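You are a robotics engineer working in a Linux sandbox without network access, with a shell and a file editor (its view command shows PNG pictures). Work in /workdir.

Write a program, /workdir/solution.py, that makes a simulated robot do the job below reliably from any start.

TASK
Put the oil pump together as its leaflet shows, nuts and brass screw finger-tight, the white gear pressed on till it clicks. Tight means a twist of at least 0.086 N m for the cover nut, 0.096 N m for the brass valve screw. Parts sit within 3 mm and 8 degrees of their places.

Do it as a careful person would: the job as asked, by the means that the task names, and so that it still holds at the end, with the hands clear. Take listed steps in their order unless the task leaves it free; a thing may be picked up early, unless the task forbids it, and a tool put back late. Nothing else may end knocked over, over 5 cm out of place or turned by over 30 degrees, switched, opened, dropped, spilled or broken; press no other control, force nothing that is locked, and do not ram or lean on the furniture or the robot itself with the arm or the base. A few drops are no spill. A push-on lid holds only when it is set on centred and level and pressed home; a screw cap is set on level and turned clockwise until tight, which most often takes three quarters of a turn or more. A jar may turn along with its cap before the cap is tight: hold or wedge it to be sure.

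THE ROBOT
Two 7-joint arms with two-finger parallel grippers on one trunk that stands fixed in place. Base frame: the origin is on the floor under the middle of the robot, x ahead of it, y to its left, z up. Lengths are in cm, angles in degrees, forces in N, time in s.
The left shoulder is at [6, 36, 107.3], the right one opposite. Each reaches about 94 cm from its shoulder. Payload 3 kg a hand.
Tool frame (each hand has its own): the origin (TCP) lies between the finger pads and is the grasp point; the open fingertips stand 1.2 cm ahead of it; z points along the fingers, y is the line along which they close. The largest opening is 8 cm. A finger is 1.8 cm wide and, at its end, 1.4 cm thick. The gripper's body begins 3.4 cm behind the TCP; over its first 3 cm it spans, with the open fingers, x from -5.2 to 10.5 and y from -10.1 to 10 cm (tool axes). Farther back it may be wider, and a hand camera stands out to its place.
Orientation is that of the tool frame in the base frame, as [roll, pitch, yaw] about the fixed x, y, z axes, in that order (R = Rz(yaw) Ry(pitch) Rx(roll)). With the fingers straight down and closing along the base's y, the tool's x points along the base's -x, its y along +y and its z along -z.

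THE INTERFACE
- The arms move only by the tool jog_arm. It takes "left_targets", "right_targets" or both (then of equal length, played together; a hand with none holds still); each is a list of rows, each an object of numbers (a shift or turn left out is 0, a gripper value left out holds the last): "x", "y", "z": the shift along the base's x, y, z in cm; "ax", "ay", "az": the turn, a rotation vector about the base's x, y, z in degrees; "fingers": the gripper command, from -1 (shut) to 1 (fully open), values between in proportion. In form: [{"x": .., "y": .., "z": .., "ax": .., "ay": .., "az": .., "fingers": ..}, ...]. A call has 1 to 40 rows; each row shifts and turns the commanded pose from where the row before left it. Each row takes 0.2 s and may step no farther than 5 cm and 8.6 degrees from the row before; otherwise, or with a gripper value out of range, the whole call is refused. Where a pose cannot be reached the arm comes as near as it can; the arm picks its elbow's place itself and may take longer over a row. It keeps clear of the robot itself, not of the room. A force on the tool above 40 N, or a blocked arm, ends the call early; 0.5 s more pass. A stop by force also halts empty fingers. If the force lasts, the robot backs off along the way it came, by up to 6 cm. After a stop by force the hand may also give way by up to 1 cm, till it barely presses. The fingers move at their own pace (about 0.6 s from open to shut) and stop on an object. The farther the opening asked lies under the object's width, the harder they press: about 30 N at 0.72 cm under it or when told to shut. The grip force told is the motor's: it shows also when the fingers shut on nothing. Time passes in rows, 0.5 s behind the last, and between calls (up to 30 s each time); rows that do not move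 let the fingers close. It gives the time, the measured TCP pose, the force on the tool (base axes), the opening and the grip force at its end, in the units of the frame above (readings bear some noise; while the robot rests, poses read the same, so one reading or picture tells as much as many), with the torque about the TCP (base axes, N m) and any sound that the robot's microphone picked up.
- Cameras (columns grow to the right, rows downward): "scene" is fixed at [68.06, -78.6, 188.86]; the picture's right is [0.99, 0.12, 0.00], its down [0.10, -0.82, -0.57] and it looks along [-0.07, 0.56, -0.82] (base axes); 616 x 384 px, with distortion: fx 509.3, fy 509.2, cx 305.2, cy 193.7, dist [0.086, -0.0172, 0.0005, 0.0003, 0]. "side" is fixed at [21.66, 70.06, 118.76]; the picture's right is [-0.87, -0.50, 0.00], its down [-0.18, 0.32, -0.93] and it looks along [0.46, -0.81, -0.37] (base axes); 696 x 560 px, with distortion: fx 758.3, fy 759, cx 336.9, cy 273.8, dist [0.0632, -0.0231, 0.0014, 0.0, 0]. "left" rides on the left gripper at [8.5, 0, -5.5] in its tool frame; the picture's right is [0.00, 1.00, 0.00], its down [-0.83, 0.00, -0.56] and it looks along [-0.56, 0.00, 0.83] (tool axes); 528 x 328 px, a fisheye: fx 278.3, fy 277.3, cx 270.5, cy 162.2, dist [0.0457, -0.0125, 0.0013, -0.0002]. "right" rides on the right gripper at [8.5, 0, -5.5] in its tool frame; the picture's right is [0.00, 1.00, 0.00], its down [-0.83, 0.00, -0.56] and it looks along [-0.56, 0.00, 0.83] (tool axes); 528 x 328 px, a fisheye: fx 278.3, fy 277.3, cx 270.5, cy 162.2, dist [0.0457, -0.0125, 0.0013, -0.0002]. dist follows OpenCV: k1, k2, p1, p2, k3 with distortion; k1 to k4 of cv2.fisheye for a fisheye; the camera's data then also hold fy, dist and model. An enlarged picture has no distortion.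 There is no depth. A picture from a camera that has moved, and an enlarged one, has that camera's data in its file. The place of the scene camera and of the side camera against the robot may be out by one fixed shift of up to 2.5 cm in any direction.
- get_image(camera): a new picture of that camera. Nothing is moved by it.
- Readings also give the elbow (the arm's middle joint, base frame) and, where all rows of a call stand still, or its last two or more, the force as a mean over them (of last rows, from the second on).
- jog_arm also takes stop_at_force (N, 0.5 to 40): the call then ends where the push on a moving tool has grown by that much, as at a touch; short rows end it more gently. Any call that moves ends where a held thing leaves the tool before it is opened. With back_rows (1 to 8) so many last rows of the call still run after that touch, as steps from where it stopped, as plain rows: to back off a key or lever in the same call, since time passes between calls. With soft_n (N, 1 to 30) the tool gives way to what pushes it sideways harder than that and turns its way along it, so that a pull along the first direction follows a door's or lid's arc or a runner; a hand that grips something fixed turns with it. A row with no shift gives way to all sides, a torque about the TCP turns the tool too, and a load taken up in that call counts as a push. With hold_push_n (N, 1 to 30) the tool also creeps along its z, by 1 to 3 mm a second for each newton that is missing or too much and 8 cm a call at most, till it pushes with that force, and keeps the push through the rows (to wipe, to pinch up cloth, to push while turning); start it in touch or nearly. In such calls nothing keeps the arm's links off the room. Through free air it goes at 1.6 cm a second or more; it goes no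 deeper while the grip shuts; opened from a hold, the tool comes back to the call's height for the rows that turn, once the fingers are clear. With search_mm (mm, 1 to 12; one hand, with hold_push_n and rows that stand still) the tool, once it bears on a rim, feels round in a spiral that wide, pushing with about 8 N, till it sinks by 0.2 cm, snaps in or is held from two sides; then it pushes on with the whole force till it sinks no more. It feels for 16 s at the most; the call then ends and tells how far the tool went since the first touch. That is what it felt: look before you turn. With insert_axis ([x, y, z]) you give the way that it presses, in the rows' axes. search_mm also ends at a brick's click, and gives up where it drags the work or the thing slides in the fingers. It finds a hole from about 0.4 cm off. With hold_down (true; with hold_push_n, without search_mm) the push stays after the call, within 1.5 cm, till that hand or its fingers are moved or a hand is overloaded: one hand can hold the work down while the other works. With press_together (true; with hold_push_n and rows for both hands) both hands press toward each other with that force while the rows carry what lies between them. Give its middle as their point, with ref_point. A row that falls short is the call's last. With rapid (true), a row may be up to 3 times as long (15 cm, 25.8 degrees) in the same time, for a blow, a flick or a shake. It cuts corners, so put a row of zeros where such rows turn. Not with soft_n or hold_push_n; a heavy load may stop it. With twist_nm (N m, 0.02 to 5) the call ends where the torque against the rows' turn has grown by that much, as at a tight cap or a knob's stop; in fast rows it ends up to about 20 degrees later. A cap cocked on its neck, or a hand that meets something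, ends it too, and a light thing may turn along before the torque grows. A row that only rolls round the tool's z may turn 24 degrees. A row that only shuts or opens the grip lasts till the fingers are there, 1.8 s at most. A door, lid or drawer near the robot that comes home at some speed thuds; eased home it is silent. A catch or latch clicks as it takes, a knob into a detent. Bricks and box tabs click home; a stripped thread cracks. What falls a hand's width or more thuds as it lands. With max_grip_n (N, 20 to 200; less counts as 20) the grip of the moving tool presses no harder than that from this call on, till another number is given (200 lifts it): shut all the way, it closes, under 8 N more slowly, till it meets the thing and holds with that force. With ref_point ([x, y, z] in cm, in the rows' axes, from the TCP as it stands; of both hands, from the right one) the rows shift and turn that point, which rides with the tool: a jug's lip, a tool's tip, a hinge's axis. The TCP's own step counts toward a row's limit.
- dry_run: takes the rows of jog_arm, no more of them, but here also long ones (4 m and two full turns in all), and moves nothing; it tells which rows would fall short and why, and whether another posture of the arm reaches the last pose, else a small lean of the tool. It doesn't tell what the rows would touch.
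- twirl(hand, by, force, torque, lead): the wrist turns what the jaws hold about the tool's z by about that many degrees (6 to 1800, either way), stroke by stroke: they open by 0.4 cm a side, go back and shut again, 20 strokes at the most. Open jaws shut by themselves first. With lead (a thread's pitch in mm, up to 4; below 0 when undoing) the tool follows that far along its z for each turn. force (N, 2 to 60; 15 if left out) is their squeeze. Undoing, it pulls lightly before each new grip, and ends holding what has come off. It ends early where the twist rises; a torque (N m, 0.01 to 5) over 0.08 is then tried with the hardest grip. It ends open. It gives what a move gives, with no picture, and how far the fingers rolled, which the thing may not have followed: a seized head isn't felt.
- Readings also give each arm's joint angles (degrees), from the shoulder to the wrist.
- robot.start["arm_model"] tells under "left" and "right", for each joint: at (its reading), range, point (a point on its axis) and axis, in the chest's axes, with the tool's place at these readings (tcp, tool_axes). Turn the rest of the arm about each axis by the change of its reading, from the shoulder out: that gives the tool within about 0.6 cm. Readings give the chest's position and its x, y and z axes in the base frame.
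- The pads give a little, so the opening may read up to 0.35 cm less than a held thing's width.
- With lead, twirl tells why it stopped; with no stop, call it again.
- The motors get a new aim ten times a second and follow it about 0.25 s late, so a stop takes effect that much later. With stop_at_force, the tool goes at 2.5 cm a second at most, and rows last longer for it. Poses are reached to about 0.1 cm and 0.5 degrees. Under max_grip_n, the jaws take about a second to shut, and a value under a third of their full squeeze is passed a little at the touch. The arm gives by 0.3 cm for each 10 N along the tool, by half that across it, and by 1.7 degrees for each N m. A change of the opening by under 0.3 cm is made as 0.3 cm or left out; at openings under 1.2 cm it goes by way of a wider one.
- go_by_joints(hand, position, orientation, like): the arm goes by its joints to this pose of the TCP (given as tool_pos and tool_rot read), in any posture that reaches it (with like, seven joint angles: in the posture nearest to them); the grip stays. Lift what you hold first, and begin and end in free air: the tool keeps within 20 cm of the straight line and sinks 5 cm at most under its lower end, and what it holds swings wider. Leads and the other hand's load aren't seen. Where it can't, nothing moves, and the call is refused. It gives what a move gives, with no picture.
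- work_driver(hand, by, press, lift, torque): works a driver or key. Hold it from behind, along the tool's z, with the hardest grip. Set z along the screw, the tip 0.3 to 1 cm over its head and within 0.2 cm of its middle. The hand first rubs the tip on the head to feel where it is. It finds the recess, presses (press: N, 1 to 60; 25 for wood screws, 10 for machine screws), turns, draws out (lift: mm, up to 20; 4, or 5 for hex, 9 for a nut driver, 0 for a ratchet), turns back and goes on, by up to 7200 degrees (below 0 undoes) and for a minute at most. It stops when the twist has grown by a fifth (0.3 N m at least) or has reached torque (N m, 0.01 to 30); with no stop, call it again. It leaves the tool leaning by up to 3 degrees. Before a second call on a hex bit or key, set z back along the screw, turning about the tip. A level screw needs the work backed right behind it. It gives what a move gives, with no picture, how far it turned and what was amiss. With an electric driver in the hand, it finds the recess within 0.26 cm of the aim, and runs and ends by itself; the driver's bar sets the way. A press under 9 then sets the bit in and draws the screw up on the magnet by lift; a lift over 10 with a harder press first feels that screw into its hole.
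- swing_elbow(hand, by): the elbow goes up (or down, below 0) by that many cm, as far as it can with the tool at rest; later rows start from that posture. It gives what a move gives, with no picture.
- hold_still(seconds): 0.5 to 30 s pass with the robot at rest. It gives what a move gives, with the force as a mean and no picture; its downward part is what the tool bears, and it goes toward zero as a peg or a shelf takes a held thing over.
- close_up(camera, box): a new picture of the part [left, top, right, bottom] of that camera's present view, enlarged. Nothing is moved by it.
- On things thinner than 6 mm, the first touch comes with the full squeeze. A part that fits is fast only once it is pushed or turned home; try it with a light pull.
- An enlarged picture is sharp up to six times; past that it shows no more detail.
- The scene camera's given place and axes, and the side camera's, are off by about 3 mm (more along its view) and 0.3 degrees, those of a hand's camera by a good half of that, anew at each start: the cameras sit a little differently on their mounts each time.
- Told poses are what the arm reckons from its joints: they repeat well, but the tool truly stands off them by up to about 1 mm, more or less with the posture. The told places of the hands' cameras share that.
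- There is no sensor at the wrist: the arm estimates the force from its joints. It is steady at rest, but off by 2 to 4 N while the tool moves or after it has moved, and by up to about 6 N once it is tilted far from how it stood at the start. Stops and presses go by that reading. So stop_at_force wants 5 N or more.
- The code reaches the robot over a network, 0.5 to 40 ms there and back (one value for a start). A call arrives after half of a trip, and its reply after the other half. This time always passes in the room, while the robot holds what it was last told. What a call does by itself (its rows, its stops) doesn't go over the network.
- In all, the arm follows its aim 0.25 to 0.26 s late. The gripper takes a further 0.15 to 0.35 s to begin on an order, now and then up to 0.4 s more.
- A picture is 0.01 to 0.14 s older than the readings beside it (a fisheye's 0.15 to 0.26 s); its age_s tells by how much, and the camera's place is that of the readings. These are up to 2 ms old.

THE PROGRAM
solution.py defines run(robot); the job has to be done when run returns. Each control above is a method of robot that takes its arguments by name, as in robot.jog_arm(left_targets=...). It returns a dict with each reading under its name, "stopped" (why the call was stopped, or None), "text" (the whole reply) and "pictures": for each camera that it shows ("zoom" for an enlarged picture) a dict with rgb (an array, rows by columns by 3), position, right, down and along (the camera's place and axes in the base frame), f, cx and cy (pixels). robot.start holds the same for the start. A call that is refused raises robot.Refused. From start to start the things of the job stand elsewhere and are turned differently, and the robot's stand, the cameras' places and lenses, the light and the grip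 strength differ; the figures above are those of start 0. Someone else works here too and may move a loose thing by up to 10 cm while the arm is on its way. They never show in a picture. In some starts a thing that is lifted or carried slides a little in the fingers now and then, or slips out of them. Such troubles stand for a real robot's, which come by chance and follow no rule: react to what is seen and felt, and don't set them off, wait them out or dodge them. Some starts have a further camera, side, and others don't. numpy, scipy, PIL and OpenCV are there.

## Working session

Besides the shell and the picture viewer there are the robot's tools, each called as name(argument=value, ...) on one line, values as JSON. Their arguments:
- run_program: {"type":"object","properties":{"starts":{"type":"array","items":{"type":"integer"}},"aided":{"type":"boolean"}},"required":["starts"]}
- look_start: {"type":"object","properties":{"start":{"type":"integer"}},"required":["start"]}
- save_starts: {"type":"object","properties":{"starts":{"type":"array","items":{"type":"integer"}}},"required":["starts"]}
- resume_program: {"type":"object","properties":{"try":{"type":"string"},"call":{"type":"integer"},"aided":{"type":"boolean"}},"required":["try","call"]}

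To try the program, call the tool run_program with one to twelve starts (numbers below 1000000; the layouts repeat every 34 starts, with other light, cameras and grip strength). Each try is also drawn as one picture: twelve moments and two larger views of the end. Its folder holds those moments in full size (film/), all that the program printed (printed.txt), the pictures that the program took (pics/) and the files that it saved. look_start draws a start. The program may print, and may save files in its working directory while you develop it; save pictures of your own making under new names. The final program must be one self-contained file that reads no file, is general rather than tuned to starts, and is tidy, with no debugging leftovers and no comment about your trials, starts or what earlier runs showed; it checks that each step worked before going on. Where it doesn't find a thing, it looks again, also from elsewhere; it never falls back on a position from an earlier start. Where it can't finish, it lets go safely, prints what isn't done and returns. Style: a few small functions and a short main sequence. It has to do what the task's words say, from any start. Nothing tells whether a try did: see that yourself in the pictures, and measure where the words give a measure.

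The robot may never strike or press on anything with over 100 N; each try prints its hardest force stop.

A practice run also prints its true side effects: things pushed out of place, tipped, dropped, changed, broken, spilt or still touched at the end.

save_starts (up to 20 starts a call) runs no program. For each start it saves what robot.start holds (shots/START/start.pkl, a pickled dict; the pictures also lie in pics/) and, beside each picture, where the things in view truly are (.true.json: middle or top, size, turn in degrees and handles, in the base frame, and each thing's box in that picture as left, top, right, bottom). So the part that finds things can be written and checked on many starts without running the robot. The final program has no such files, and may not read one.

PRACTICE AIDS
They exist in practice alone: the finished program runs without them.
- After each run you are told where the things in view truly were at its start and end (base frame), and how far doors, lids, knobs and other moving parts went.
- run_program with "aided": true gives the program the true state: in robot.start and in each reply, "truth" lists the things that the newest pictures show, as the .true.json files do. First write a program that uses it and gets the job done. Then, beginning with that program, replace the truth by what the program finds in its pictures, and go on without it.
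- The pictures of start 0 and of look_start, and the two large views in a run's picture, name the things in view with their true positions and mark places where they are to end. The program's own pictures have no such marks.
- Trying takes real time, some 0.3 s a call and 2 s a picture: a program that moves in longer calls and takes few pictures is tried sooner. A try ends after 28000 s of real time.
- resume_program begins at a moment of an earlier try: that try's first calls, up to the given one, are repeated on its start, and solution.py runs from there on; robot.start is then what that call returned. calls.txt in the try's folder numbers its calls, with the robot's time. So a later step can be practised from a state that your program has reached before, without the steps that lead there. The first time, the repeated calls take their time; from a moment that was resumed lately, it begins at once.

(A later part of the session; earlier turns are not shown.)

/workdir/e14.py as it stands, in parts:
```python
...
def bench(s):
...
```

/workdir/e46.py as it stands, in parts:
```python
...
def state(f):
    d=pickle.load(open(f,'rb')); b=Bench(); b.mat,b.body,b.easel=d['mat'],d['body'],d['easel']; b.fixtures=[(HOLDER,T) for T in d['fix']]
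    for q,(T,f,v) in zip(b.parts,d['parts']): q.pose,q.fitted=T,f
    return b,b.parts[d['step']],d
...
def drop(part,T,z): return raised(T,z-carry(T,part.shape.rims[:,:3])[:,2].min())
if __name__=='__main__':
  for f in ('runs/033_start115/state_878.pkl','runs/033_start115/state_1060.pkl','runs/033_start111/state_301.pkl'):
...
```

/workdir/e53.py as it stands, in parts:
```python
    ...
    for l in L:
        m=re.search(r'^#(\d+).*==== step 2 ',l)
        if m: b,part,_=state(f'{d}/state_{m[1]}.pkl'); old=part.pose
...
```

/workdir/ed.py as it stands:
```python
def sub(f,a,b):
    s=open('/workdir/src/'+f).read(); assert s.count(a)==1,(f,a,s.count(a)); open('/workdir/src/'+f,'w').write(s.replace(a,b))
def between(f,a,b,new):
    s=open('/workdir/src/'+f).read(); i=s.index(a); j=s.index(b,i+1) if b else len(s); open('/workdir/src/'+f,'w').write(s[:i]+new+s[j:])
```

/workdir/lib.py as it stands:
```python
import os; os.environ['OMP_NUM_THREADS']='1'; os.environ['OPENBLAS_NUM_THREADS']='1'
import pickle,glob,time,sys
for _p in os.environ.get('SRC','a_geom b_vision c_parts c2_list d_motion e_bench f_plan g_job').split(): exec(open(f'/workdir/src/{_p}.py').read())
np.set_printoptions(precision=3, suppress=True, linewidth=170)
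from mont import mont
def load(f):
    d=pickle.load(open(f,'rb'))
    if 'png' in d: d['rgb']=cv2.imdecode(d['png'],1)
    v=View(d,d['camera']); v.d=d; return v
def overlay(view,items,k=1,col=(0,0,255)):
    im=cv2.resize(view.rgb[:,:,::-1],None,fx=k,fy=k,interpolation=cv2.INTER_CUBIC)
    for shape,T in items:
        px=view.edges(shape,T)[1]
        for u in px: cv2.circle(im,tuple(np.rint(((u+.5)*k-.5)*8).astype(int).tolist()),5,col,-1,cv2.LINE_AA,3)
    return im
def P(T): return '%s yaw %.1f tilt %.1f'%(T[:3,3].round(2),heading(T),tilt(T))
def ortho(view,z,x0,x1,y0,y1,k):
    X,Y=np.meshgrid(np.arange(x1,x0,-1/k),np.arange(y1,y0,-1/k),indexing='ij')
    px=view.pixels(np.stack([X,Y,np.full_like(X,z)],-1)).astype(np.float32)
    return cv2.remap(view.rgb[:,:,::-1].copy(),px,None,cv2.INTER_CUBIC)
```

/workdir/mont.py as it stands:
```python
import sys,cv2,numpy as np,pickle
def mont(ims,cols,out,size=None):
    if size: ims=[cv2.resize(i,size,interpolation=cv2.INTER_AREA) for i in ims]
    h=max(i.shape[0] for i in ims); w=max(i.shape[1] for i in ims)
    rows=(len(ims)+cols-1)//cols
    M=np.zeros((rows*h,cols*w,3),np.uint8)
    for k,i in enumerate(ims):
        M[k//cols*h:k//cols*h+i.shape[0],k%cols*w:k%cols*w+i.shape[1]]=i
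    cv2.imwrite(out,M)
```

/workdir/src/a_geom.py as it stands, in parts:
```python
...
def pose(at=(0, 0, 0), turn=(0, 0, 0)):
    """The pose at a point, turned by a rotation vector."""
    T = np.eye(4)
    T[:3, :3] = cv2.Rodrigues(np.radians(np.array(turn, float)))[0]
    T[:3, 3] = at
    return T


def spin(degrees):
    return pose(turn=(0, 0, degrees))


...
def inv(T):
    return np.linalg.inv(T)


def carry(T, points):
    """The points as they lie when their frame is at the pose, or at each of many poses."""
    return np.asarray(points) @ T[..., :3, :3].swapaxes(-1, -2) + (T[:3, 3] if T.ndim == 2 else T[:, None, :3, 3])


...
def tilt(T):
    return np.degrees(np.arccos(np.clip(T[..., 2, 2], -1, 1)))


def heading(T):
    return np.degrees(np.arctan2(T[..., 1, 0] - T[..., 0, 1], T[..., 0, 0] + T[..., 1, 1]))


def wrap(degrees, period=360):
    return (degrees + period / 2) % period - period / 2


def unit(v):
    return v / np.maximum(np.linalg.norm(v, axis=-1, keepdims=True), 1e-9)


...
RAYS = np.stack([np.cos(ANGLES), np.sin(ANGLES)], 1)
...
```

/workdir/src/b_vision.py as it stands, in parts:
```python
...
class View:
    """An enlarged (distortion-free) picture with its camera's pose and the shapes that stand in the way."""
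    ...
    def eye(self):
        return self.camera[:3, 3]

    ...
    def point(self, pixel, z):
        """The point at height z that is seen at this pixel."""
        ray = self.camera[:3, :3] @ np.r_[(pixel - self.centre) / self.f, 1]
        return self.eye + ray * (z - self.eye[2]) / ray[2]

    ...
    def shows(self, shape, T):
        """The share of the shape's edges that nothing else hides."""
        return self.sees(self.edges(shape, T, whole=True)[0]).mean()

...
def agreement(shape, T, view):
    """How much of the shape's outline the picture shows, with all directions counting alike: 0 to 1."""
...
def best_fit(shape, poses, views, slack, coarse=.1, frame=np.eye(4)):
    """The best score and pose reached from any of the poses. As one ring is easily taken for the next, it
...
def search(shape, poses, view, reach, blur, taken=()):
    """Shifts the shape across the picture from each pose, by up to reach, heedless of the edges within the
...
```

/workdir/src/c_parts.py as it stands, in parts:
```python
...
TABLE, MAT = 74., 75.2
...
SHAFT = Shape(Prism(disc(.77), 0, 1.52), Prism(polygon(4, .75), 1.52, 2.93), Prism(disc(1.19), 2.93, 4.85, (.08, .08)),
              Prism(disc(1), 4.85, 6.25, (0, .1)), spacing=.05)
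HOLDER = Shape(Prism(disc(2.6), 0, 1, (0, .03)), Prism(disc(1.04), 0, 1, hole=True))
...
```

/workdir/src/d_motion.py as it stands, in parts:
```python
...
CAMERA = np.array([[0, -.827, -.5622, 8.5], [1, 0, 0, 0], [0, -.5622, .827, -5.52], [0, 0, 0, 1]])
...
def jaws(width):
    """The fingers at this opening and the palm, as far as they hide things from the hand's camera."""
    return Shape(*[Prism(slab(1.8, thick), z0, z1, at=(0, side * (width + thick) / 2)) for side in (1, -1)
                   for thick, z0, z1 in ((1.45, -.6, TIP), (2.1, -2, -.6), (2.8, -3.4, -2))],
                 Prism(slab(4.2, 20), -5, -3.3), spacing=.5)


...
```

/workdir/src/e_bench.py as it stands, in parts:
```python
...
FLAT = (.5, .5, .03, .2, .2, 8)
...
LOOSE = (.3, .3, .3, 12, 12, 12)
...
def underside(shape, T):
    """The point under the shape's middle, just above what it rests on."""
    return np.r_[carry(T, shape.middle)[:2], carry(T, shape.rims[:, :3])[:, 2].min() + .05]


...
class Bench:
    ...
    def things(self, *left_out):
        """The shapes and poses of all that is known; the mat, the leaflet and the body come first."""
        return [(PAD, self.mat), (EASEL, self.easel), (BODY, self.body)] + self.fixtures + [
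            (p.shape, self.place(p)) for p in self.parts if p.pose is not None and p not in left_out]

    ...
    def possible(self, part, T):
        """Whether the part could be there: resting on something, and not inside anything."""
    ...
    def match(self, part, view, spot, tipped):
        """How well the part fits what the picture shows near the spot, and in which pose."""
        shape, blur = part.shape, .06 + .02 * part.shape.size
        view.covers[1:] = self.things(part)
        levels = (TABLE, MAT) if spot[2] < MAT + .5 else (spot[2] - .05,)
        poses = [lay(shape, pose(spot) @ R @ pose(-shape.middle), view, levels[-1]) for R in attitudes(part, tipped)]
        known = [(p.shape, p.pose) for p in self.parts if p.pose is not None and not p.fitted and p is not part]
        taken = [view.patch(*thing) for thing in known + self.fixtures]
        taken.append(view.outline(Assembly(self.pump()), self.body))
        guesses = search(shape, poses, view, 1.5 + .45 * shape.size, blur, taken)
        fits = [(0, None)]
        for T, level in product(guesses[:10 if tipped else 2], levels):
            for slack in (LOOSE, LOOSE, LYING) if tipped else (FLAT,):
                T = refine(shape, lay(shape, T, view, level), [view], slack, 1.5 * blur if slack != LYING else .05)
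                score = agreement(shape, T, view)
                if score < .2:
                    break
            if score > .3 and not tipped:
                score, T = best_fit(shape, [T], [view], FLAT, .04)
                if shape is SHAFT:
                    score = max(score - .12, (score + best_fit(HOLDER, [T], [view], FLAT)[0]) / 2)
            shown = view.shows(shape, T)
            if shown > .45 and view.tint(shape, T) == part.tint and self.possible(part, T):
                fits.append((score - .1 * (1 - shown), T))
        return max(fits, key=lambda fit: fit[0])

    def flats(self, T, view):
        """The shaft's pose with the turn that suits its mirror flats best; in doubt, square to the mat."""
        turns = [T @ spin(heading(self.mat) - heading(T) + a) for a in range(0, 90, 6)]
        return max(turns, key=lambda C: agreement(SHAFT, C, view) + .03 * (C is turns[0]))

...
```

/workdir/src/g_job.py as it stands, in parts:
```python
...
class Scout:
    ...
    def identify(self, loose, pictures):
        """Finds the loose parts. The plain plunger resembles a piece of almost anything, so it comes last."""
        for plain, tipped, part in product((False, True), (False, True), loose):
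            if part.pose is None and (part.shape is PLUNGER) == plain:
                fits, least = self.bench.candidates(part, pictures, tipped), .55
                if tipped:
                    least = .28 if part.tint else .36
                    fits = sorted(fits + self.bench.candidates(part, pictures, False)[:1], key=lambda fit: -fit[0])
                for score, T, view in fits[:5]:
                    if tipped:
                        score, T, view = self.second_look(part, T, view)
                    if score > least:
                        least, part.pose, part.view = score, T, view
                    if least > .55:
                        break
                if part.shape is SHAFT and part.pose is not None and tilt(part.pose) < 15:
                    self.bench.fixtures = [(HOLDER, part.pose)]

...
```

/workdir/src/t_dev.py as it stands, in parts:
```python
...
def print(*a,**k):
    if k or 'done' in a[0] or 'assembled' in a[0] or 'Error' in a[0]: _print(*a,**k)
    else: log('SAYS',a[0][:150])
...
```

run_program(starts=[133,134,135,136,137,138,139,140])

```text
start 133: the program ran to its end; ended at 1278 s after 692 calls; force stops 0; side effects: none; picture: runs/041_start133/film.png
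truly, at the start (base frame, cm): outer rotor middle [64.1, 28.3, 74.7], turned 51.0 degrees; inner rotor middle [61.7, -13.3, 75.9], turned -83.0 degrees; pump shaft middle [72.0, 21.5, 78.3], turned -90.0 degrees; pump cover middle [69.7, -24.1, 76.0], turned -2.0 degrees; relief plunger middle [56.7, 4.0, 74.9], turned -57.0 degrees; blue relief spring middle [70.4, 17.4, 76.1], turned -58.0 degrees; cover nut middle [69.8, -33.3, 75.7], turned 154.0 degrees; cover nut middle [55.5, -1.1, 74.7], turned 110.0 degrees; white drive gear middle [61.4, -24.3, 75.9], turned 109.0 degrees; brass valve screw middle [66.0, 8.7, 76.1], turned -139.0 degrees; oil pump body middle [70.7, -5.0, 78.2], turned -90.0 degrees; oil pump leaflet middle [88.7, -4.2, 87.3], turned -90.0 degrees
truly, at the end (base frame, cm): outer rotor middle [70.7, -4.2, 78.5], turned -91.0 degrees; inner rotor middle [70.7, -4.4, 78.5], turned -91.0 degrees; pump shaft middle [70.7, -4.4, 79.5], turned -92.0 degrees; pump cover middle [70.8, -4.4, 80.0], turned -91.0 degrees; relief plunger middle [70.6, -9.4, 77.5], turned -25.0 degrees; blue relief spring middle [70.6, -9.5, 79.3], turned -121.0 degrees; cover nut middle [67.1, -4.4, 80.6], turned 177.0 degrees; cover nut middle [74.3, -4.5, 80.6], turned 47.0 degrees; white drive gear middle [70.7, -4.4, 81.9], turned 103.0 degrees; brass valve screw middle [70.6, -9.4, 81.4], turned -41.0 degrees; bucket tappet middle [43.7, -62.5, 75.1], turned -90.0 degrees; bucket tappet middle [49.5, -62.5, 75.1], turned -90.0 degrees; red exhaust camshaft middle [56.8, -66.5, 77.4], turned -90.0 degrees; blue inlet camshaft middle [65.2, -66.5, 77.4], turned -90.0 degrees; camshaft rest middle [61.0, -67.3, 75.5], turned -90.0 degrees
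The oil pump is assembled.

start 134: the program ran to its end; ended at 1372 s after 722 calls; force stops 0; side effects: none; picture: runs/041_start134/film.png
truly, at the start (base frame, cm): outer rotor middle [82.4, -8.0, 75.9], turned -121.0 degrees; inner rotor middle [66.5, 5.8, 75.3], turned 99.0 degrees; pump shaft middle [82.0, 31.5, 78.3], turned -90.0 degrees; pump cover middle [68.9, -22.4, 76.0], turned 158.0 degrees; relief plunger middle [65.8, 27.6, 74.9], turned -36.0 degrees; blue relief spring middle [75.8, 30.9, 76.1], turned -41.0 degrees; cover nut middle [76.3, -9.8, 75.7], turned -47.0 degrees; cover nut middle [71.3, -2.7, 75.7], turned -164.0 degrees; white drive gear middle [79.9, -22.2, 75.9], turned 72.0 degrees; brass valve screw middle [70.9, 37.6, 74.9], turned 132.0 degrees; oil pump body middle [80.7, 5.0, 78.2], turned -90.0 degrees
truly, at the end (base frame, cm): outer rotor middle [78.2, 6.8, 78.5], turned -101.0 degrees; inner rotor middle [78.1, 6.6, 78.5], turned -11.0 degrees; pump shaft middle [78.1, 6.6, 79.5], turned -100.0 degrees; pump cover middle [78.1, 6.6, 80.0], turned 79.0 degrees; relief plunger middle [77.2, 1.7, 77.5], turned -94.0 degrees; blue relief spring middle [77.2, 1.7, 79.3], turned -104.0 degrees; cover nut middle [74.6, 7.3, 80.6], turned -47.0 degrees; cover nut middle [81.7, 5.9, 80.6], turned 133.0 degrees; white drive gear middle [78.1, 6.6, 81.9], turned 79.0 degrees; brass valve screw middle [77.2, 1.7, 81.4], turned -130.0 degrees; bucket tappet middle [53.7, -52.5, 75.1], turned -90.0 degrees; bucket tappet middle [59.5, -52.5, 75.1], turned -90.0 degrees; red exhaust camshaft middle [66.8, -56.5, 77.4], turned -90.0 degrees; camshaft rest middle [71.0, -57.3, 75.5], turned -90.0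 degrees; blue inlet camshaft middle [75.2, -56.5, 77.4], turned -90.0 degrees
cover nut: the cover nut is not where it was
The oil pump is assembled.

start 135: the program ran to its end; ended at 1253 s after 720 calls; force stops 0; side effects: none; picture: runs/041_start135/film.png
truly, at the start (base frame, cm): outer rotor middle [66.6, 15.8, 75.9], turned -98.0 degrees; inner rotor middle [73.0, 9.3, 75.9], turned 37.0 degrees; pump shaft middle [72.0, 21.5, 78.3], turned -90.0 degrees; pump cover middle [58.9, -18.9, 76.0], turned -7.0 degrees; relief plunger middle [65.7, 29.4, 74.9], turned 69.0 degrees; blue relief spring middle [67.3, 10.1, 76.1], turned -131.0 degrees; cover nut middle [70.1, -41.9, 74.5], turned 164.0 degrees; cover nut middle [74.3, -25.9, 75.7], turned 23.0 degrees; white drive gear middle [68.3, -25.4, 75.9], turned 168.0 degrees; brass valve screw middle [74.0, 29.4, 74.9], turned 174.0 degrees; oil pump body middle [70.7, -5.0, 78.2], turned -90.0 degrees; oil pump leaflet middle [88.1, -5.0, 87.3], turned -90.0 degrees
truly, at the end (base frame, cm): outer rotor middle [70.7, -4.2, 78.5], turned -92.0 degrees; inner rotor middle [70.7, -4.5, 78.5], turned 88.0 degrees; pump shaft middle [70.7, -4.4, 79.5], turned -91.0 degrees; pump cover middle [70.7, -4.5, 80.0], turned -91.0 degrees; relief plunger middle [70.5, -9.4, 77.5], turned -4.0 degrees; blue relief spring middle [70.5, -9.5, 79.3], turned -84.0 degrees; cover nut middle [74.3, -4.6, 80.6], turned 165.0 degrees; cover nut middle [67.1, -4.3, 80.6], turned -15.0 degrees; white drive gear middle [70.7, -4.4, 81.9], turned 163.0 degrees; brass valve screw middle [70.5, -9.5, 81.4], turned 128.0 degrees; bucket tappet middle [43.7, -62.5, 75.1], turned -90.0 degrees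; bucket tappet middle [49.5, -62.5, 75.1], turned -90.0 degrees; red exhaust camshaft middle [56.8, -66.5, 77.4], turned -90.0 degrees; blue inlet camshaft middle [65.2, -66.5, 77.4], turned -90.0 degrees; camshaft rest middle [61.0, -67.3, 75.5], turned -90.0 degrees
relief plunger: the relief plunger is not where it was
The oil pump is assembled.

start 136: the program ran to its end; ended at 1448 s after 765 calls; force stops 0; side effects: none; picture: runs/041_start136/film.png
truly, at the start (base frame, cm): outer rotor middle [62.7, -18.0, 75.9], turned -109.0 degrees; inner rotor middle [74.9, 28.8, 74.7], turned -81.0 degrees; pump shaft middle [77.0, 21.5, 78.3], turned -90.0 degrees; pump cover middle [74.5, -23.8, 76.0], turned 123.0 degrees; relief plunger middle [76.7, 6.2, 76.1], turned -119.0 degrees; blue relief spring middle [77.8, 14.0, 76.1], turned 37.0 degrees; cover nut middle [66.6, -9.0, 75.7], turned 40.0 degrees; cover nut middle [83.7, -35.7, 74.8], turned 64.0 degrees; white drive gear middle [63.2, -32.1, 75.9], turned -116.0 degrees; brass valve screw middle [65.6, 12.1, 76.1], turned -55.0 degrees; oil pump body middle [75.7, -5.0, 78.2], turned -90.0 degrees
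truly, at the end (base frame, cm): outer rotor middle [75.7, -4.1, 78.5], turned -92.0 degrees; inner rotor middle [75.7, -4.3, 78.5], turned -2.0 degrees; pump shaft middle [75.6, -4.3, 79.5], turned -92.0 degrees; pump cover middle [75.7, -4.3, 80.0], turned 89.0 degrees; relief plunger middle [75.5, -9.3, 77.5], turned -121.0 degrees; blue relief spring middle [75.5, -9.4, 79.3], turned -16.0 degrees; cover nut middle [72.1, -4.2, 80.6], turned -14.0 degrees; cover nut middle [79.3, -4.4, 80.6], turned -173.0 degrees; white drive gear middle [75.6, -4.3, 81.9], turned -122.0 degrees; brass valve screw middle [75.5, -9.3, 81.4], turned 19.0 degrees; bucket tappet middle [48.7, -62.5, 75.1], turned -90.0 degrees; bucket tappet middle [54.5, -62.5, 75.1], turned -90.0 degrees; red exhaust camshaft middle [61.8, -66.5, 77.4], turned -90.0 degrees; blue inlet camshaft middle [70.2, -66.5, 77.4], turned -90.0 degrees; camshaft rest middle [66.0, -67.3, 75.5], turned -90.0 degrees
cover nut: the cover nut is not where it was
The oil pump is assembled.

start 137: the program ran to its end; ended at 1827 s after 1169 calls; force stops 0; side effects: none; picture: runs/041_start137/film.png
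truly, at the start (base frame, cm): outer rotor middle [65.5, -16.4, 75.9], turned -44.0 degrees; inner rotor middle [69.6, 14.5, 75.9], turned -49.0 degrees; pump shaft middle [77.0, 21.5, 78.3], turned -90.0 degrees; pump cover middle [74.9, -21.1, 76.0], turned -88.0 degrees; relief plunger middle [67.2, -0.8, 76.1], turned -55.0 degrees; blue relief spring middle [77.9, 27.1, 74.9], turned -164.0 degrees; cover nut middle [66.4, -29.2, 75.7], turned 39.0 degrees; cover nut middle [72.5, -30.2, 75.7], turned -128.0 degrees; white drive gear middle [68.7, -38.3, 75.3], turned 45.0 degrees; brass valve screw middle [65.0, -6.0, 76.1], turned 30.0 degrees; bucket tappet middle [54.5, -62.5, 75.1], turned -90.0 degrees; bucket tappet middle [48.7, -62.5, 75.1], turned -90.0 degrees; oil pump body middle [75.7, -5.0, 78.2], turned -90.0 degrees; red exhaust camshaft middle [61.8, -66.5, 77.4], turned -90.0 degrees; blue inlet camshaft middle [70.2, -66.5, 77.4], turned -90.0 degrees; camshaft rest middle [66.0, -67.3, 75.5], turned -90.0 degrees
truly, at the end (base frame, cm): outer rotor middle [75.7, -3.9, 78.5], turned -18.0 degrees; inner rotor middle [75.7, -4.1, 78.5], turned -90.0 degrees; pump shaft middle [77.0, 21.2, 78.3], turned -104.0 degrees; pump cover middle [74.9, -21.1, 76.0], turned -88.0 degrees; relief plunger middle [67.2, -0.8, 76.1], turned -55.0 degrees; blue relief spring middle [77.9, 27.1, 74.9], turned -164.0 degrees; cover nut middle [66.4, -29.2, 75.7], turned 39.0 degrees; cover nut middle [72.5, -30.2, 75.7], turned -128.0 degrees; white drive gear middle [68.7, -38.3, 75.3], turned 45.0 degrees; brass valve screw middle [65.0, -6.0, 76.1], turned 30.0 degrees; bucket tappet middle [48.7, -62.5, 75.1], turned -90.0 degrees; bucket tappet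 middle [54.5, -62.5, 75.1], turned -90.0 degrees; red exhaust camshaft middle [61.8, -66.5, 77.4], turned -90.0 degrees; blue inlet camshaft middle [70.2, -66.5, 77.4], turned -90.0 degrees; camshaft rest middle [66.0, -67.3, 75.5], turned -90.0 degrees
shaft: the left hand was stopped: stopped in row 4 (left hand): the held thing left the tool; the commanded pose is now the measured one
shaft: the left hand was stopped: stopped in row 5 (left hand): the held thing left the tool; the commanded pose is now the measured one
shaft: the shaft is not in sight
shaft: the shaft is not in sight
shaft: the shaft is not in sight
shaft: the shaft is not in sight
shaft: the shaft is not in sight
shaft: the shaft is not in sight
Not done: shaft, cover, cover nut, cover nut, drive gear, relief plunger, relief spring, valve screw

start 138: the program ran to its end; ended at 2348 s after 1350 calls; force stops 0; side effects: op nut on the floor; picture: runs/041_start138/film.png
truly, at the start (base frame, cm): outer rotor middle [75.5, 19.4, 75.9], turned -176.0 degrees; inner rotor middle [69.4, 9.6, 75.9], turned 161.0 degrees; pump shaft middle [82.0, 31.5, 78.3], turned -90.0 degrees; pump cover middle [75.5, -15.0, 76.0], turned -143.0 degrees; relief plunger middle [84.1, 22.1, 76.1], turned -174.0 degrees; blue relief spring middle [68.2, 21.6, 76.1], turned 107.0 degrees; cover nut middle [78.7, -23.9, 75.7], turned -67.0 degrees; cover nut middle [76.3, -33.3, 74.5], turned -123.0 degrees; white drive gear middle [68.8, -4.0, 75.9], turned -107.0 degrees; brass valve screw middle [91.8, 31.6, 74.9], turned -22.0 degrees; oil pump body middle [80.7, 5.0, 78.2], turned -90.0 degrees
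truly, at the end (base frame, cm): outer rotor middle [80.6, 6.0, 78.5], turned 126.0 degrees; inner rotor middle [80.6, 5.8, 78.5], turned 95.0 degrees; pump shaft middle [80.6, 5.8, 79.5], turned -76.0 degrees; pump cover middle [80.6, 5.8, 80.0], turned -91.0 degrees; relief plunger middle [84.1, 22.1, 76.1], turned -174.0 degrees; blue relief spring middle [68.2, 21.6, 76.1], turned 107.0 degrees; cover nut middle [77.0, 5.8, 80.6], turned -17.0 degrees; cover nut middle [53.6, -87.4, 0.7], turned 20.0 degrees; white drive gear middle [68.8, -4.0, 75.9], turned -107.0 degrees; brass valve screw middle [91.8, 31.6, 74.9], turned -22.0 degrees; bucket tappet middle [53.7, -52.5, 75.1], turned -90.0 degrees; bucket tappet middle [59.5, -52.5, 75.1], turned -90.0 degrees; red exhaust camshaft middle [66.8, -56.5, 77.4], turned -90.0 degrees; camshaft rest middle [71.0, -57.3, 75.5], turned -90.0 degrees; blue inlet camshaft middle [75.2, -56.5, 77.4], turned -90.0 degrees
cover nut: the right hand was stopped: stopped in row 9 (right hand): the held thing left the tool; the commanded pose is now the measured one
cover nut: the cover nut is not in sight
cover nut: the cover nut is not in sight
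cover nut: the cover nut is not in sight
cover nut: the cover nut is not in sight
cover nut: the cover nut is not in sight
cover nut: the cover nut is not in sight
cover nut: the cover nut is not in sight
Not done: cover nut, drive gear, relief plunger, relief spring, valve screw

start 139: the program ran to its end; ended at 1297 s after 737 calls; force stops 0; side effects: none; picture: runs/041_start139/film.png
truly, at the start (base frame, cm): outer rotor middle [86.6, 17.6, 74.7], turned -44.0 degrees; inner rotor middle [71.5, 15.2, 75.9], turned 47.0 degrees; pump shaft middle [77.0, 16.5, 78.3], turned -90.0 degrees; pump cover middle [73.9, -22.8, 76.0], turned 71.0 degrees; relief plunger middle [61.7, -7.6, 74.9], turned 85.0 degrees; blue relief spring middle [66.1, 9.7, 76.1], turned -38.0 degrees; cover nut middle [63.2, -43.6, 74.5], turned 53.0 degrees; cover nut middle [81.2, -42.4, 74.5], turned -121.0 degrees; white drive gear middle [70.8, -34.4, 75.9], turned 132.0 degrees; brass valve screw middle [71.4, 9.6, 76.1], turned -59.0 degrees; oil pump body middle [75.7, -10.0, 78.2], turned -90.0 degrees; oil pump leaflet middle [93.1, -10.0, 87.3], turned -90.0 degrees; bucket tappet middle [48.7, -67.5, 75.1], turned -90.0 degrees; bucket tappet middle [54.5, -67.5, 75.1], turned -90.0 degrees
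truly, at the end (base frame, cm): outer rotor middle [75.6, -8.9, 78.5], turned -18.0 degrees; inner rotor middle [75.7, -9.2, 78.5], turned 0.0 degrees; pump shaft middle [75.6, -9.2, 79.5], turned -89.0 degrees; pump cover middle [75.6, -9.2, 80.0], turned 89.0 degrees; relief plunger middle [75.6, -14.2, 77.5], turned 123.0 degrees; blue relief spring middle [75.6, -14.2, 79.3], turned -92.0 degrees; cover nut middle [72.0, -9.2, 80.6], turned -3.0 degrees; cover nut middle [79.2, -9.2, 80.6], turned -72.0 degrees; white drive gear middle [75.6, -9.2, 81.9], turned 134.0 degrees; brass valve screw middle [75.6, -14.2, 81.4], turned 70.0 degrees; bucket tappet middle [48.7, -67.5, 75.1], turned -90.0 degrees; bucket tappet middle [54.5, -67.5, 75.1], turned -90.0 degrees; red exhaust camshaft middle [61.8, -71.5, 77.4], turned -90.0 degrees
valve screw: the right hand was stopped: stopped in row 5 (right hand): the held thing left the tool; the commanded pose is now the measured one
The oil pump is assembled.

start 140: the program ran to its end; ended at 1192 s after 652 calls; force stops 0; side effects: none; picture: runs/041_start140/film.png
truly, at the start (base frame, cm): outer rotor middle [66.4, 5.3, 75.9], turned -62.0 degrees; inner rotor middle [59.2, 12.2, 75.9], turned -126.0 degrees; pump shaft middle [72.0, 16.5, 78.3], turned -90.0 degrees; pump cover middle [69.7, -31.2, 76.0], turned -145.0 degrees; relief plunger middle [67.2, 19.6, 76.1], turned -19.0 degrees; blue relief spring middle [78.2, 15.3, 74.9], turned -25.0 degrees; cover nut middle [67.9, -23.2, 75.7], turned -91.0 degrees; cover nut middle [61.8, -37.8, 75.7], turned 151.0 degrees; white drive gear middle [60.2, -9.4, 75.9], turned 24.0 degrees; brass valve screw middle [72.9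, 22.4, 74.9], turned -126.0 degrees; oil pump body middle [70.7, -10.0, 78.2], turned -90.0 degrees; oil pump leaflet middle [88.1, -10.0, 87.3], turned -90.0 degrees
truly, at the end (base frame, cm): outer rotor middle [70.7, -9.0, 78.5], turned -91.0 degrees; inner rotor middle [70.8, -9.2, 78.5], turned 179.0 degrees; pump shaft middle [70.8, -9.2, 79.5], turned -93.0 degrees; pump cover middle [70.7, -9.2, 80.0], turned -91.0 degrees; relief plunger middle [70.6, -14.2, 77.5], turned -70.0 degrees; blue relief spring middle [70.6, -14.2, 79.3], turned -75.0 degrees; cover nut middle [74.3, -9.3, 80.6], turned -123.0 degrees; cover nut middle [67.1, -9.1, 80.6], turned 166.0 degrees; white drive gear middle [70.8, -9.2, 81.9], turned 23.0 degrees; brass valve screw middle [70.6, -14.2, 81.4], turned -62.0 degrees; bucket tappet middle [43.7, -67.5, 75.1], turned -90.0 degrees; bucket tappet middle [49.5, -67.5, 75.1], turned -90.0 degrees; red exhaust camshaft middle [56.8, -71.5, 77.4], turned -90.0 degrees; blue inlet camshaft middle [65.2, -71.5, 77.4], turned -90.0 degrees
The oil pump is assembled.
```

```bash
cd /workdir; ls runs/041_start137 | head; ls runs/041_start137/pics | wc -l; ls runs/041_start137/pics | head -8; sed -n '1,3p;135,150p' runs/041_start137/calls.txt | cut -c1-200; cat $(ls runs/041_start137/pics/*zoom*.json | head -1) | head -c 900
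```

```text
calls.txt
film
film.png
pics
printed.txt
solution.py
1590
000_left.json
000_left.png
000_right.json
000_right.png
000_scene.json
000_scene.png
000_side.json
000_side.png
1 1.1 s hold_still
2 1.1 s get_image
3 2.1 s hold_still
135 179.4 s jog_arm
136 179.4 s close_up
137 187.0 s jog_arm
138 188.1 s jog_arm
139 194.1 s jog_arm
140 194.1 s close_up
141 194.2 s close_up
142 195.4 s jog_arm
143 197.2 s jog_arm
144 197.2 s close_up
145 197.5 s close_up
146 197.5 s close_up
147 197.6 s close_up
148 197.6 s close_up
149 197.6 s close_up
150 197.7 s close_up
{"position": [33.51, 44.97, 110.53], "right": [0.0002, 1.0, 0.0002], "down": [0.8257, -0.0002, 0.5641], "along": [0.5641, 0.0001, -0.8257], "f": 936.4, "cx": 767.7, "cy": -142.1, "age_s": 0.179}
```

```bash
cd /workdir; cat > e54.py <<'E'
exec(open("lib.py").read())
import json,re
def pics(d):
    out=[]
    for f in sorted(glob.glob(f'runs/{d}/pics/*zoom*.json'),key=lambda f:int(os.path.basename(f).split('_')[0])):
        j=json.load(open(f)); C=np.eye(4); C[:3,:3]=np.array([j['right'],j['down'],j['along']]).T; C[:3,3]=j['position']
        out.append((int(os.path.basename(f).split('_')[0]),f[:-5]+'.png',j,C))
    return out
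def view(p):
    n,f,j,C=p; rgb=cv2.imread(f)[:,:,::-1].copy(); return View(dict(rgb=rgb,f=j['f'],cx=j['cx'],cy=j['cy']),C)
def near(d,point,lo=0,hi=9999,rmax=7):
    for p in pics(d):
        if lo<=p[0]<=hi:
            q=carry(inv(p[3]),point); u=p[2]['f']*q[:2]/q[2]+(p[2]['cx'],p[2]['cy']); im=cv2.imread(p[1]); h,w=im.shape[:2]
            if q[2]>0 and (abs(u-(w/2,h/2))<(w*.3,h*.3)).all() and w/2*np.linalg.norm(q)/p[2]['f']<rmax*1.5: yield p
if __name__=='__main__':
    ps=list(near('041_start137',np.array((77,21.5,78.3)),100,480)); print([p[0] for p in ps])
    ims=[]
    for p in ps[:12]:
        i=cv2.imread(p[1]); cv2.putText(i,str(p[0]),(4,26),0,1,(0,255,255),2); ims.append(i)
    mont(ims,4,'v/a.png',(420,420))
E
python3 e54.py
```

```text
[146, 149, 226, 245, 248, 314, 385, 395, 470, 478]
```

View /workdir/v/a.png

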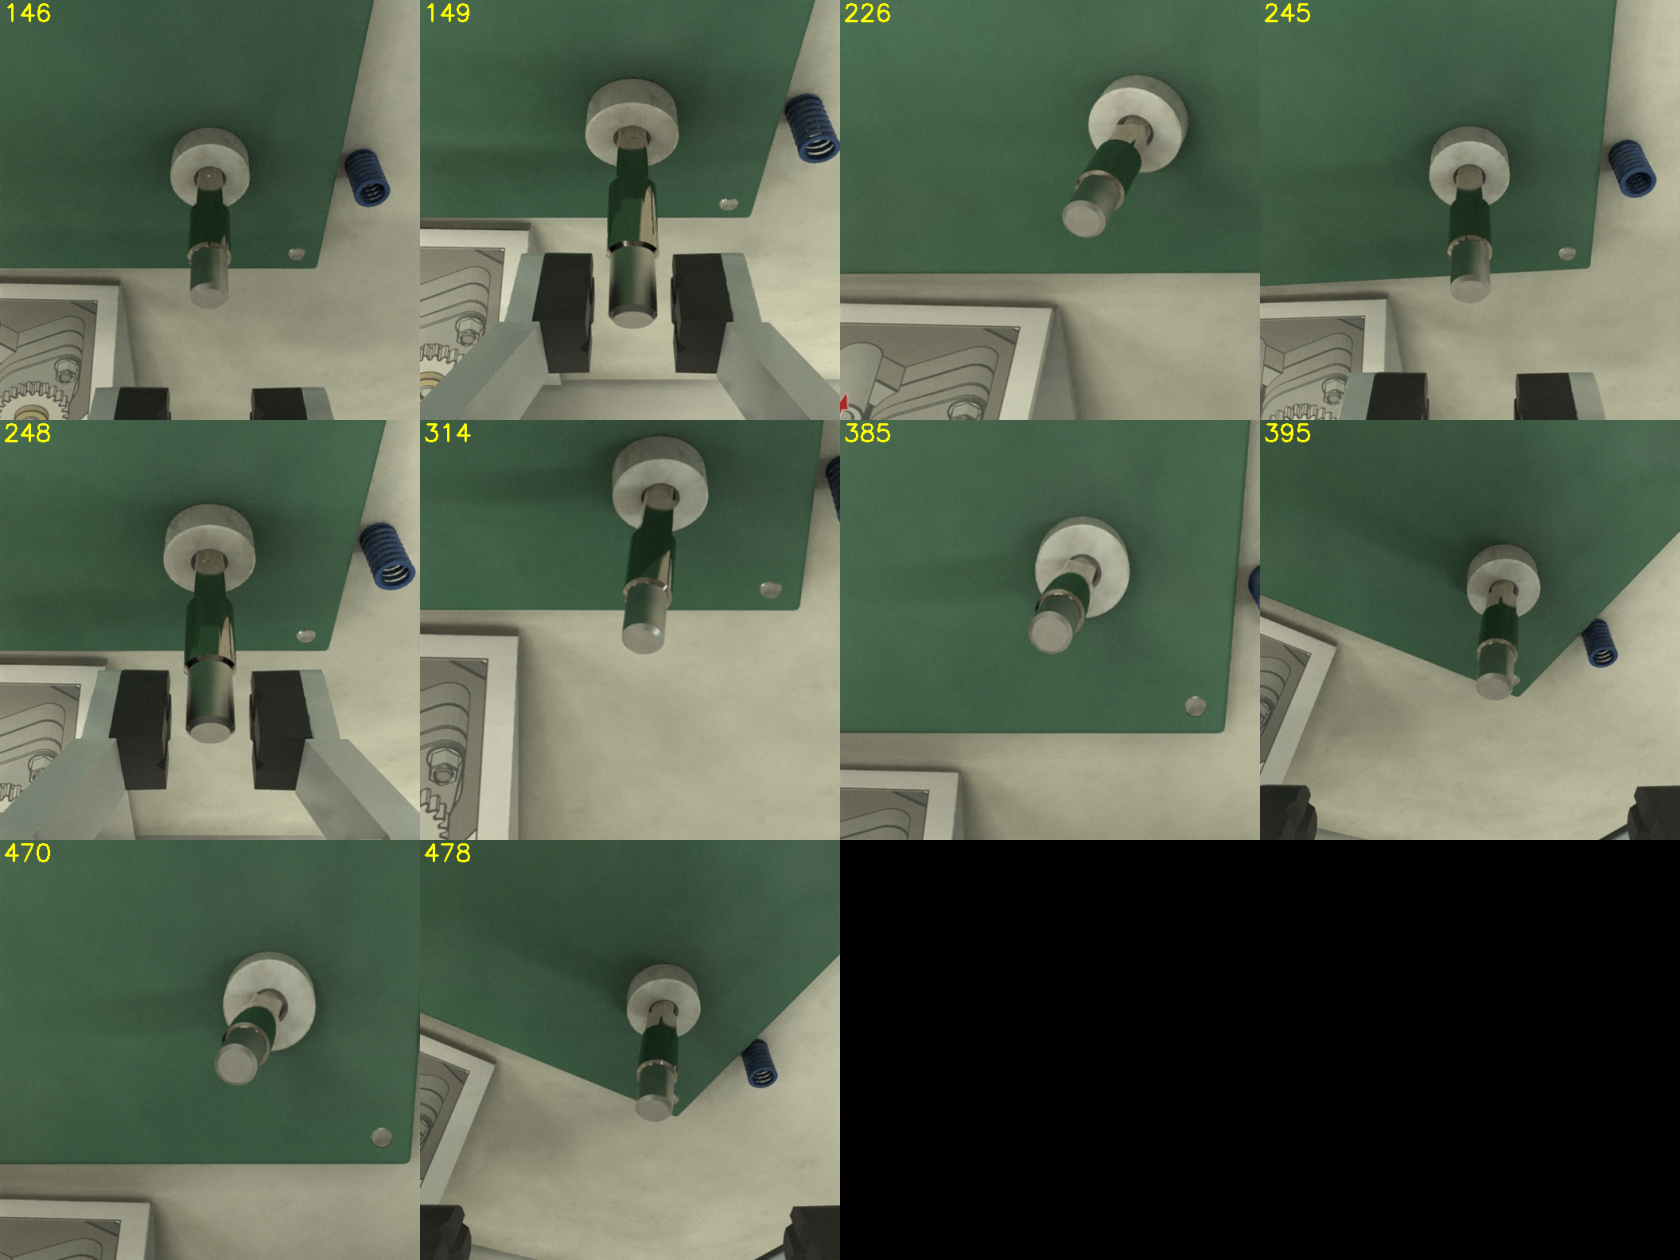

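```bash
cd /workdir; cat > e55.py <<'E'
exec(open("e54.py").read().split("if __name__")[0])
exec(open("e46.py").read().split("if __name__")[0].replace('exec(open("lib.py").read())',''))
D='041_start137'; PS={p[0]:p for p in pics(D)}
b,part,d=state('runs/040_start128/state_208.pkl')
for q in b.parts[3:]: q.pose=None
c=cv2.imread(f'runs/{D}/pics/002_left.png') if os.path.exists(f'runs/{D}/pics/002_left.png') else cv2.imread(f'runs/{D}/pics/000_left.png')
c=c[:,:,::-1].reshape(-1,3)+1.; white=np.median(c/c.mean(1,keepdims=True),0)
def V(n,w=8):
    v=view(PS[n]); v.rgb=np.uint8((v.rgb/white).clip(0,255)); v.covers=[(jaws(w),v.camera@inv(CAMERA))]+b.things(part); return v
def spot(v): return v.point(np.array(v.rgb.shape[1::-1])/2,MAT+.05)
if __name__=='__main__':
  b.fixtures=[(HOLDER,pose((77,21.5,MAT)))]; part.pose=None
  ims=[]
  for n,n2 in((314,None),(385,395),(470,478)):
    v=V(n)
    for tipped in (False,True):
        s,T=b.match(part,v,spot(v),tipped); print(n,tipped,round(s,2),T is not None and P(T))
        if T is not None:
            ims.append(overlay(v,[(SHAFT,T)]))
            if n2:
                w=V(n2,7.7); middle=carry(T,SHAFT.middle)
                guesses = [pose(further * unit(middle - v.eye)) @ T for further in (0, -.6, .6, -1.2, 1.2)]
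                anew = b.match(part, w, underside(SHAFT, T), True)[1]
                T2=best_fit(SHAFT,guesses+[anew]*(anew is not None),[v,w],LOOSE,.2)[1]
                print('    second',P(T2),[round(agreement(SHAFT,T2,x),2) for x in(v,w)],b.possible(part,T2)); ims.append(overlay(w,[(SHAFT,T2)]))
  mont(ims,4,'v/a.png',(420,420))
E
python3 e55.py
```

```text
314 False 0.28 [76.98 20.88 75.19] yaw 6.0 tilt 0.1
314 True 0.36 [81.56 21.28 75.48] yaw -178.1 tilt 44.1
385 False 0.24 [76.96 20.86 75.21] yaw -0.8 tilt 0.5
    second [77.   21.57 75.27] yaw -9.3 tilt 7.0 [np.float64(0.65), np.float64(0.63)] True
385 True 0.48 [79.04 20.7  75.32] yaw -165.4 tilt 18.5
    second [78.79 20.66 75.52] yaw -169.5 tilt 16.8 [np.float64(0.44), np.float64(0.17)] True
470 False 0.24 [77.01 20.87 75.2 ] yaw 72.1 tilt 0.3
    second [77.03 21.56 75.25] yaw 77.4 tilt 6.9 [np.float64(0.66), np.float64(0.66)] True
470 True 0.54 [78.95 20.4  75.33] yaw -136.2 tilt 17.9
    second [78.77 20.56 75.51] yaw -136.8 tilt 16.4 [np.float64(0.46), np.float64(0.19)] True
```

```bash
cd /workdir; python3 - <<'E'
from ed import *
sub('e_bench.py',"""        fits = [(0, None)]
        for T, level in product(""","""        fits = [(0, None)]
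        if shape is SHAFT and not tipped:
            fits += [self.in_holder(T, view) for _, T in self.fixtures if view.shows(SHAFT, T) > .45]
        for T, level in product(""")
sub('e_bench.py',"""    def flats(self, T, view):
""","""    @staticmethod
    def in_holder(holder, view):
        \"\"\"The score and pose of the shaft in its holder, where it may lean.\"\"\"
        guesses = [holder] + [holder @ pose(turn=(*6.5 * ray, 0)) for ray in RAYS[::45]]
        return best_fit(SHAFT, guesses, [view], (.07, .07, .03, 1, 1, 8), .12)

    def flats(self, T, view):
""")
sub('g_job.py',"""                if part.shape is SHAFT and part.pose is not None and tilt(part.pose) < 15:
""","""                if part.shape is SHAFT and part.pose is not None and not (tipped or self.bench.fixtures):
""")
E
cat > e56.py <<'E'
exec(open("e55.py").read().split("if __name__")[0])
b.fixtures=[(HOLDER,pose((76.95,21.55,MAT)))]; part.pose=None
for p in near(D,np.array((77,21.5,78.3)),100,900):
    v=V(p[0],8 if p[0] not in(146,149,245,248) else 1.7); t=time.time(); s,T=b.match(part,v,spot(v),False); print(p[0],round(s,2),P(T),carry(T,SHAFT.middle).round(2),'flats %.0f'%wrap(heading(b.flats(T,v)),90),'%.1fs'%(time.time()-t))
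E
python3 e56.py
cat > e57.py <<'E'
exec(open("e55.py").read().split("if __name__")[0].replace("041_start137","041_start138"))
b,part,d=state('runs/038_start117/state_%s.pkl'%re.search(r'#(\d+).*==== step 2',open('runs/038_start117/log.txt').read())[1])
for q in b.parts[3:]: q.pose=None
ims=[]
for p in near(D,np.array((82,31.5,78.3)),0,200):
    v=V(p[0],1.7 if p[0]>100 else 8); T=best_fit(SHAFT,[pose((82,31.5,MAT))],[v],FLAT,.2)[1]; print(p[0],P(T),v.eye); T=T@spin(-heading(T))
    print('   ',' '.join('%.0f'%(100*agreement(SHAFT,T@spin(a),v)) for a in range(-42,45,6))); ims.append(overlay(v,[(SHAFT,T)])); ims.append(v.rgb[:,:,::-1].copy())
mont(ims,4,'v/a.png',(480,480))
E
python3 e57.py
```

```text
Traceback (most recent call last):
  File "/workdir/e56.py", line 1, in <module>
    exec(open("e55.py").read().split("if __name__")[0])
    ~~~~^^^^^^^^^^^^^^^^^^^^^^^^^^^^^^^^^^^^^^^^^^^^^^^
  File "<string>", line 1
    exec(open("e54.py").read().split("
                                     ^
SyntaxError: unterminated string literal (detected at line 1)
Traceback (most recent call last):
  File "/workdir/e57.py", line 1, in <module>
    exec(open("e55.py").read().split("if __name__")[0].replace("041_start137","041_start138"))
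    ~~~~^^^^^^^^^^^^^^^^^^^^^^^^^^^^^^^^^^^^^^^^^^^^^^^^^^^^^^^^^^^^^^^^^^^^^^^^^^^^^^^^^^^^^^
  File "<string>", line 1
    exec(open("e54.py").read().split("
                                     ^
SyntaxError: unterminated string literal (detected at line 1)
```

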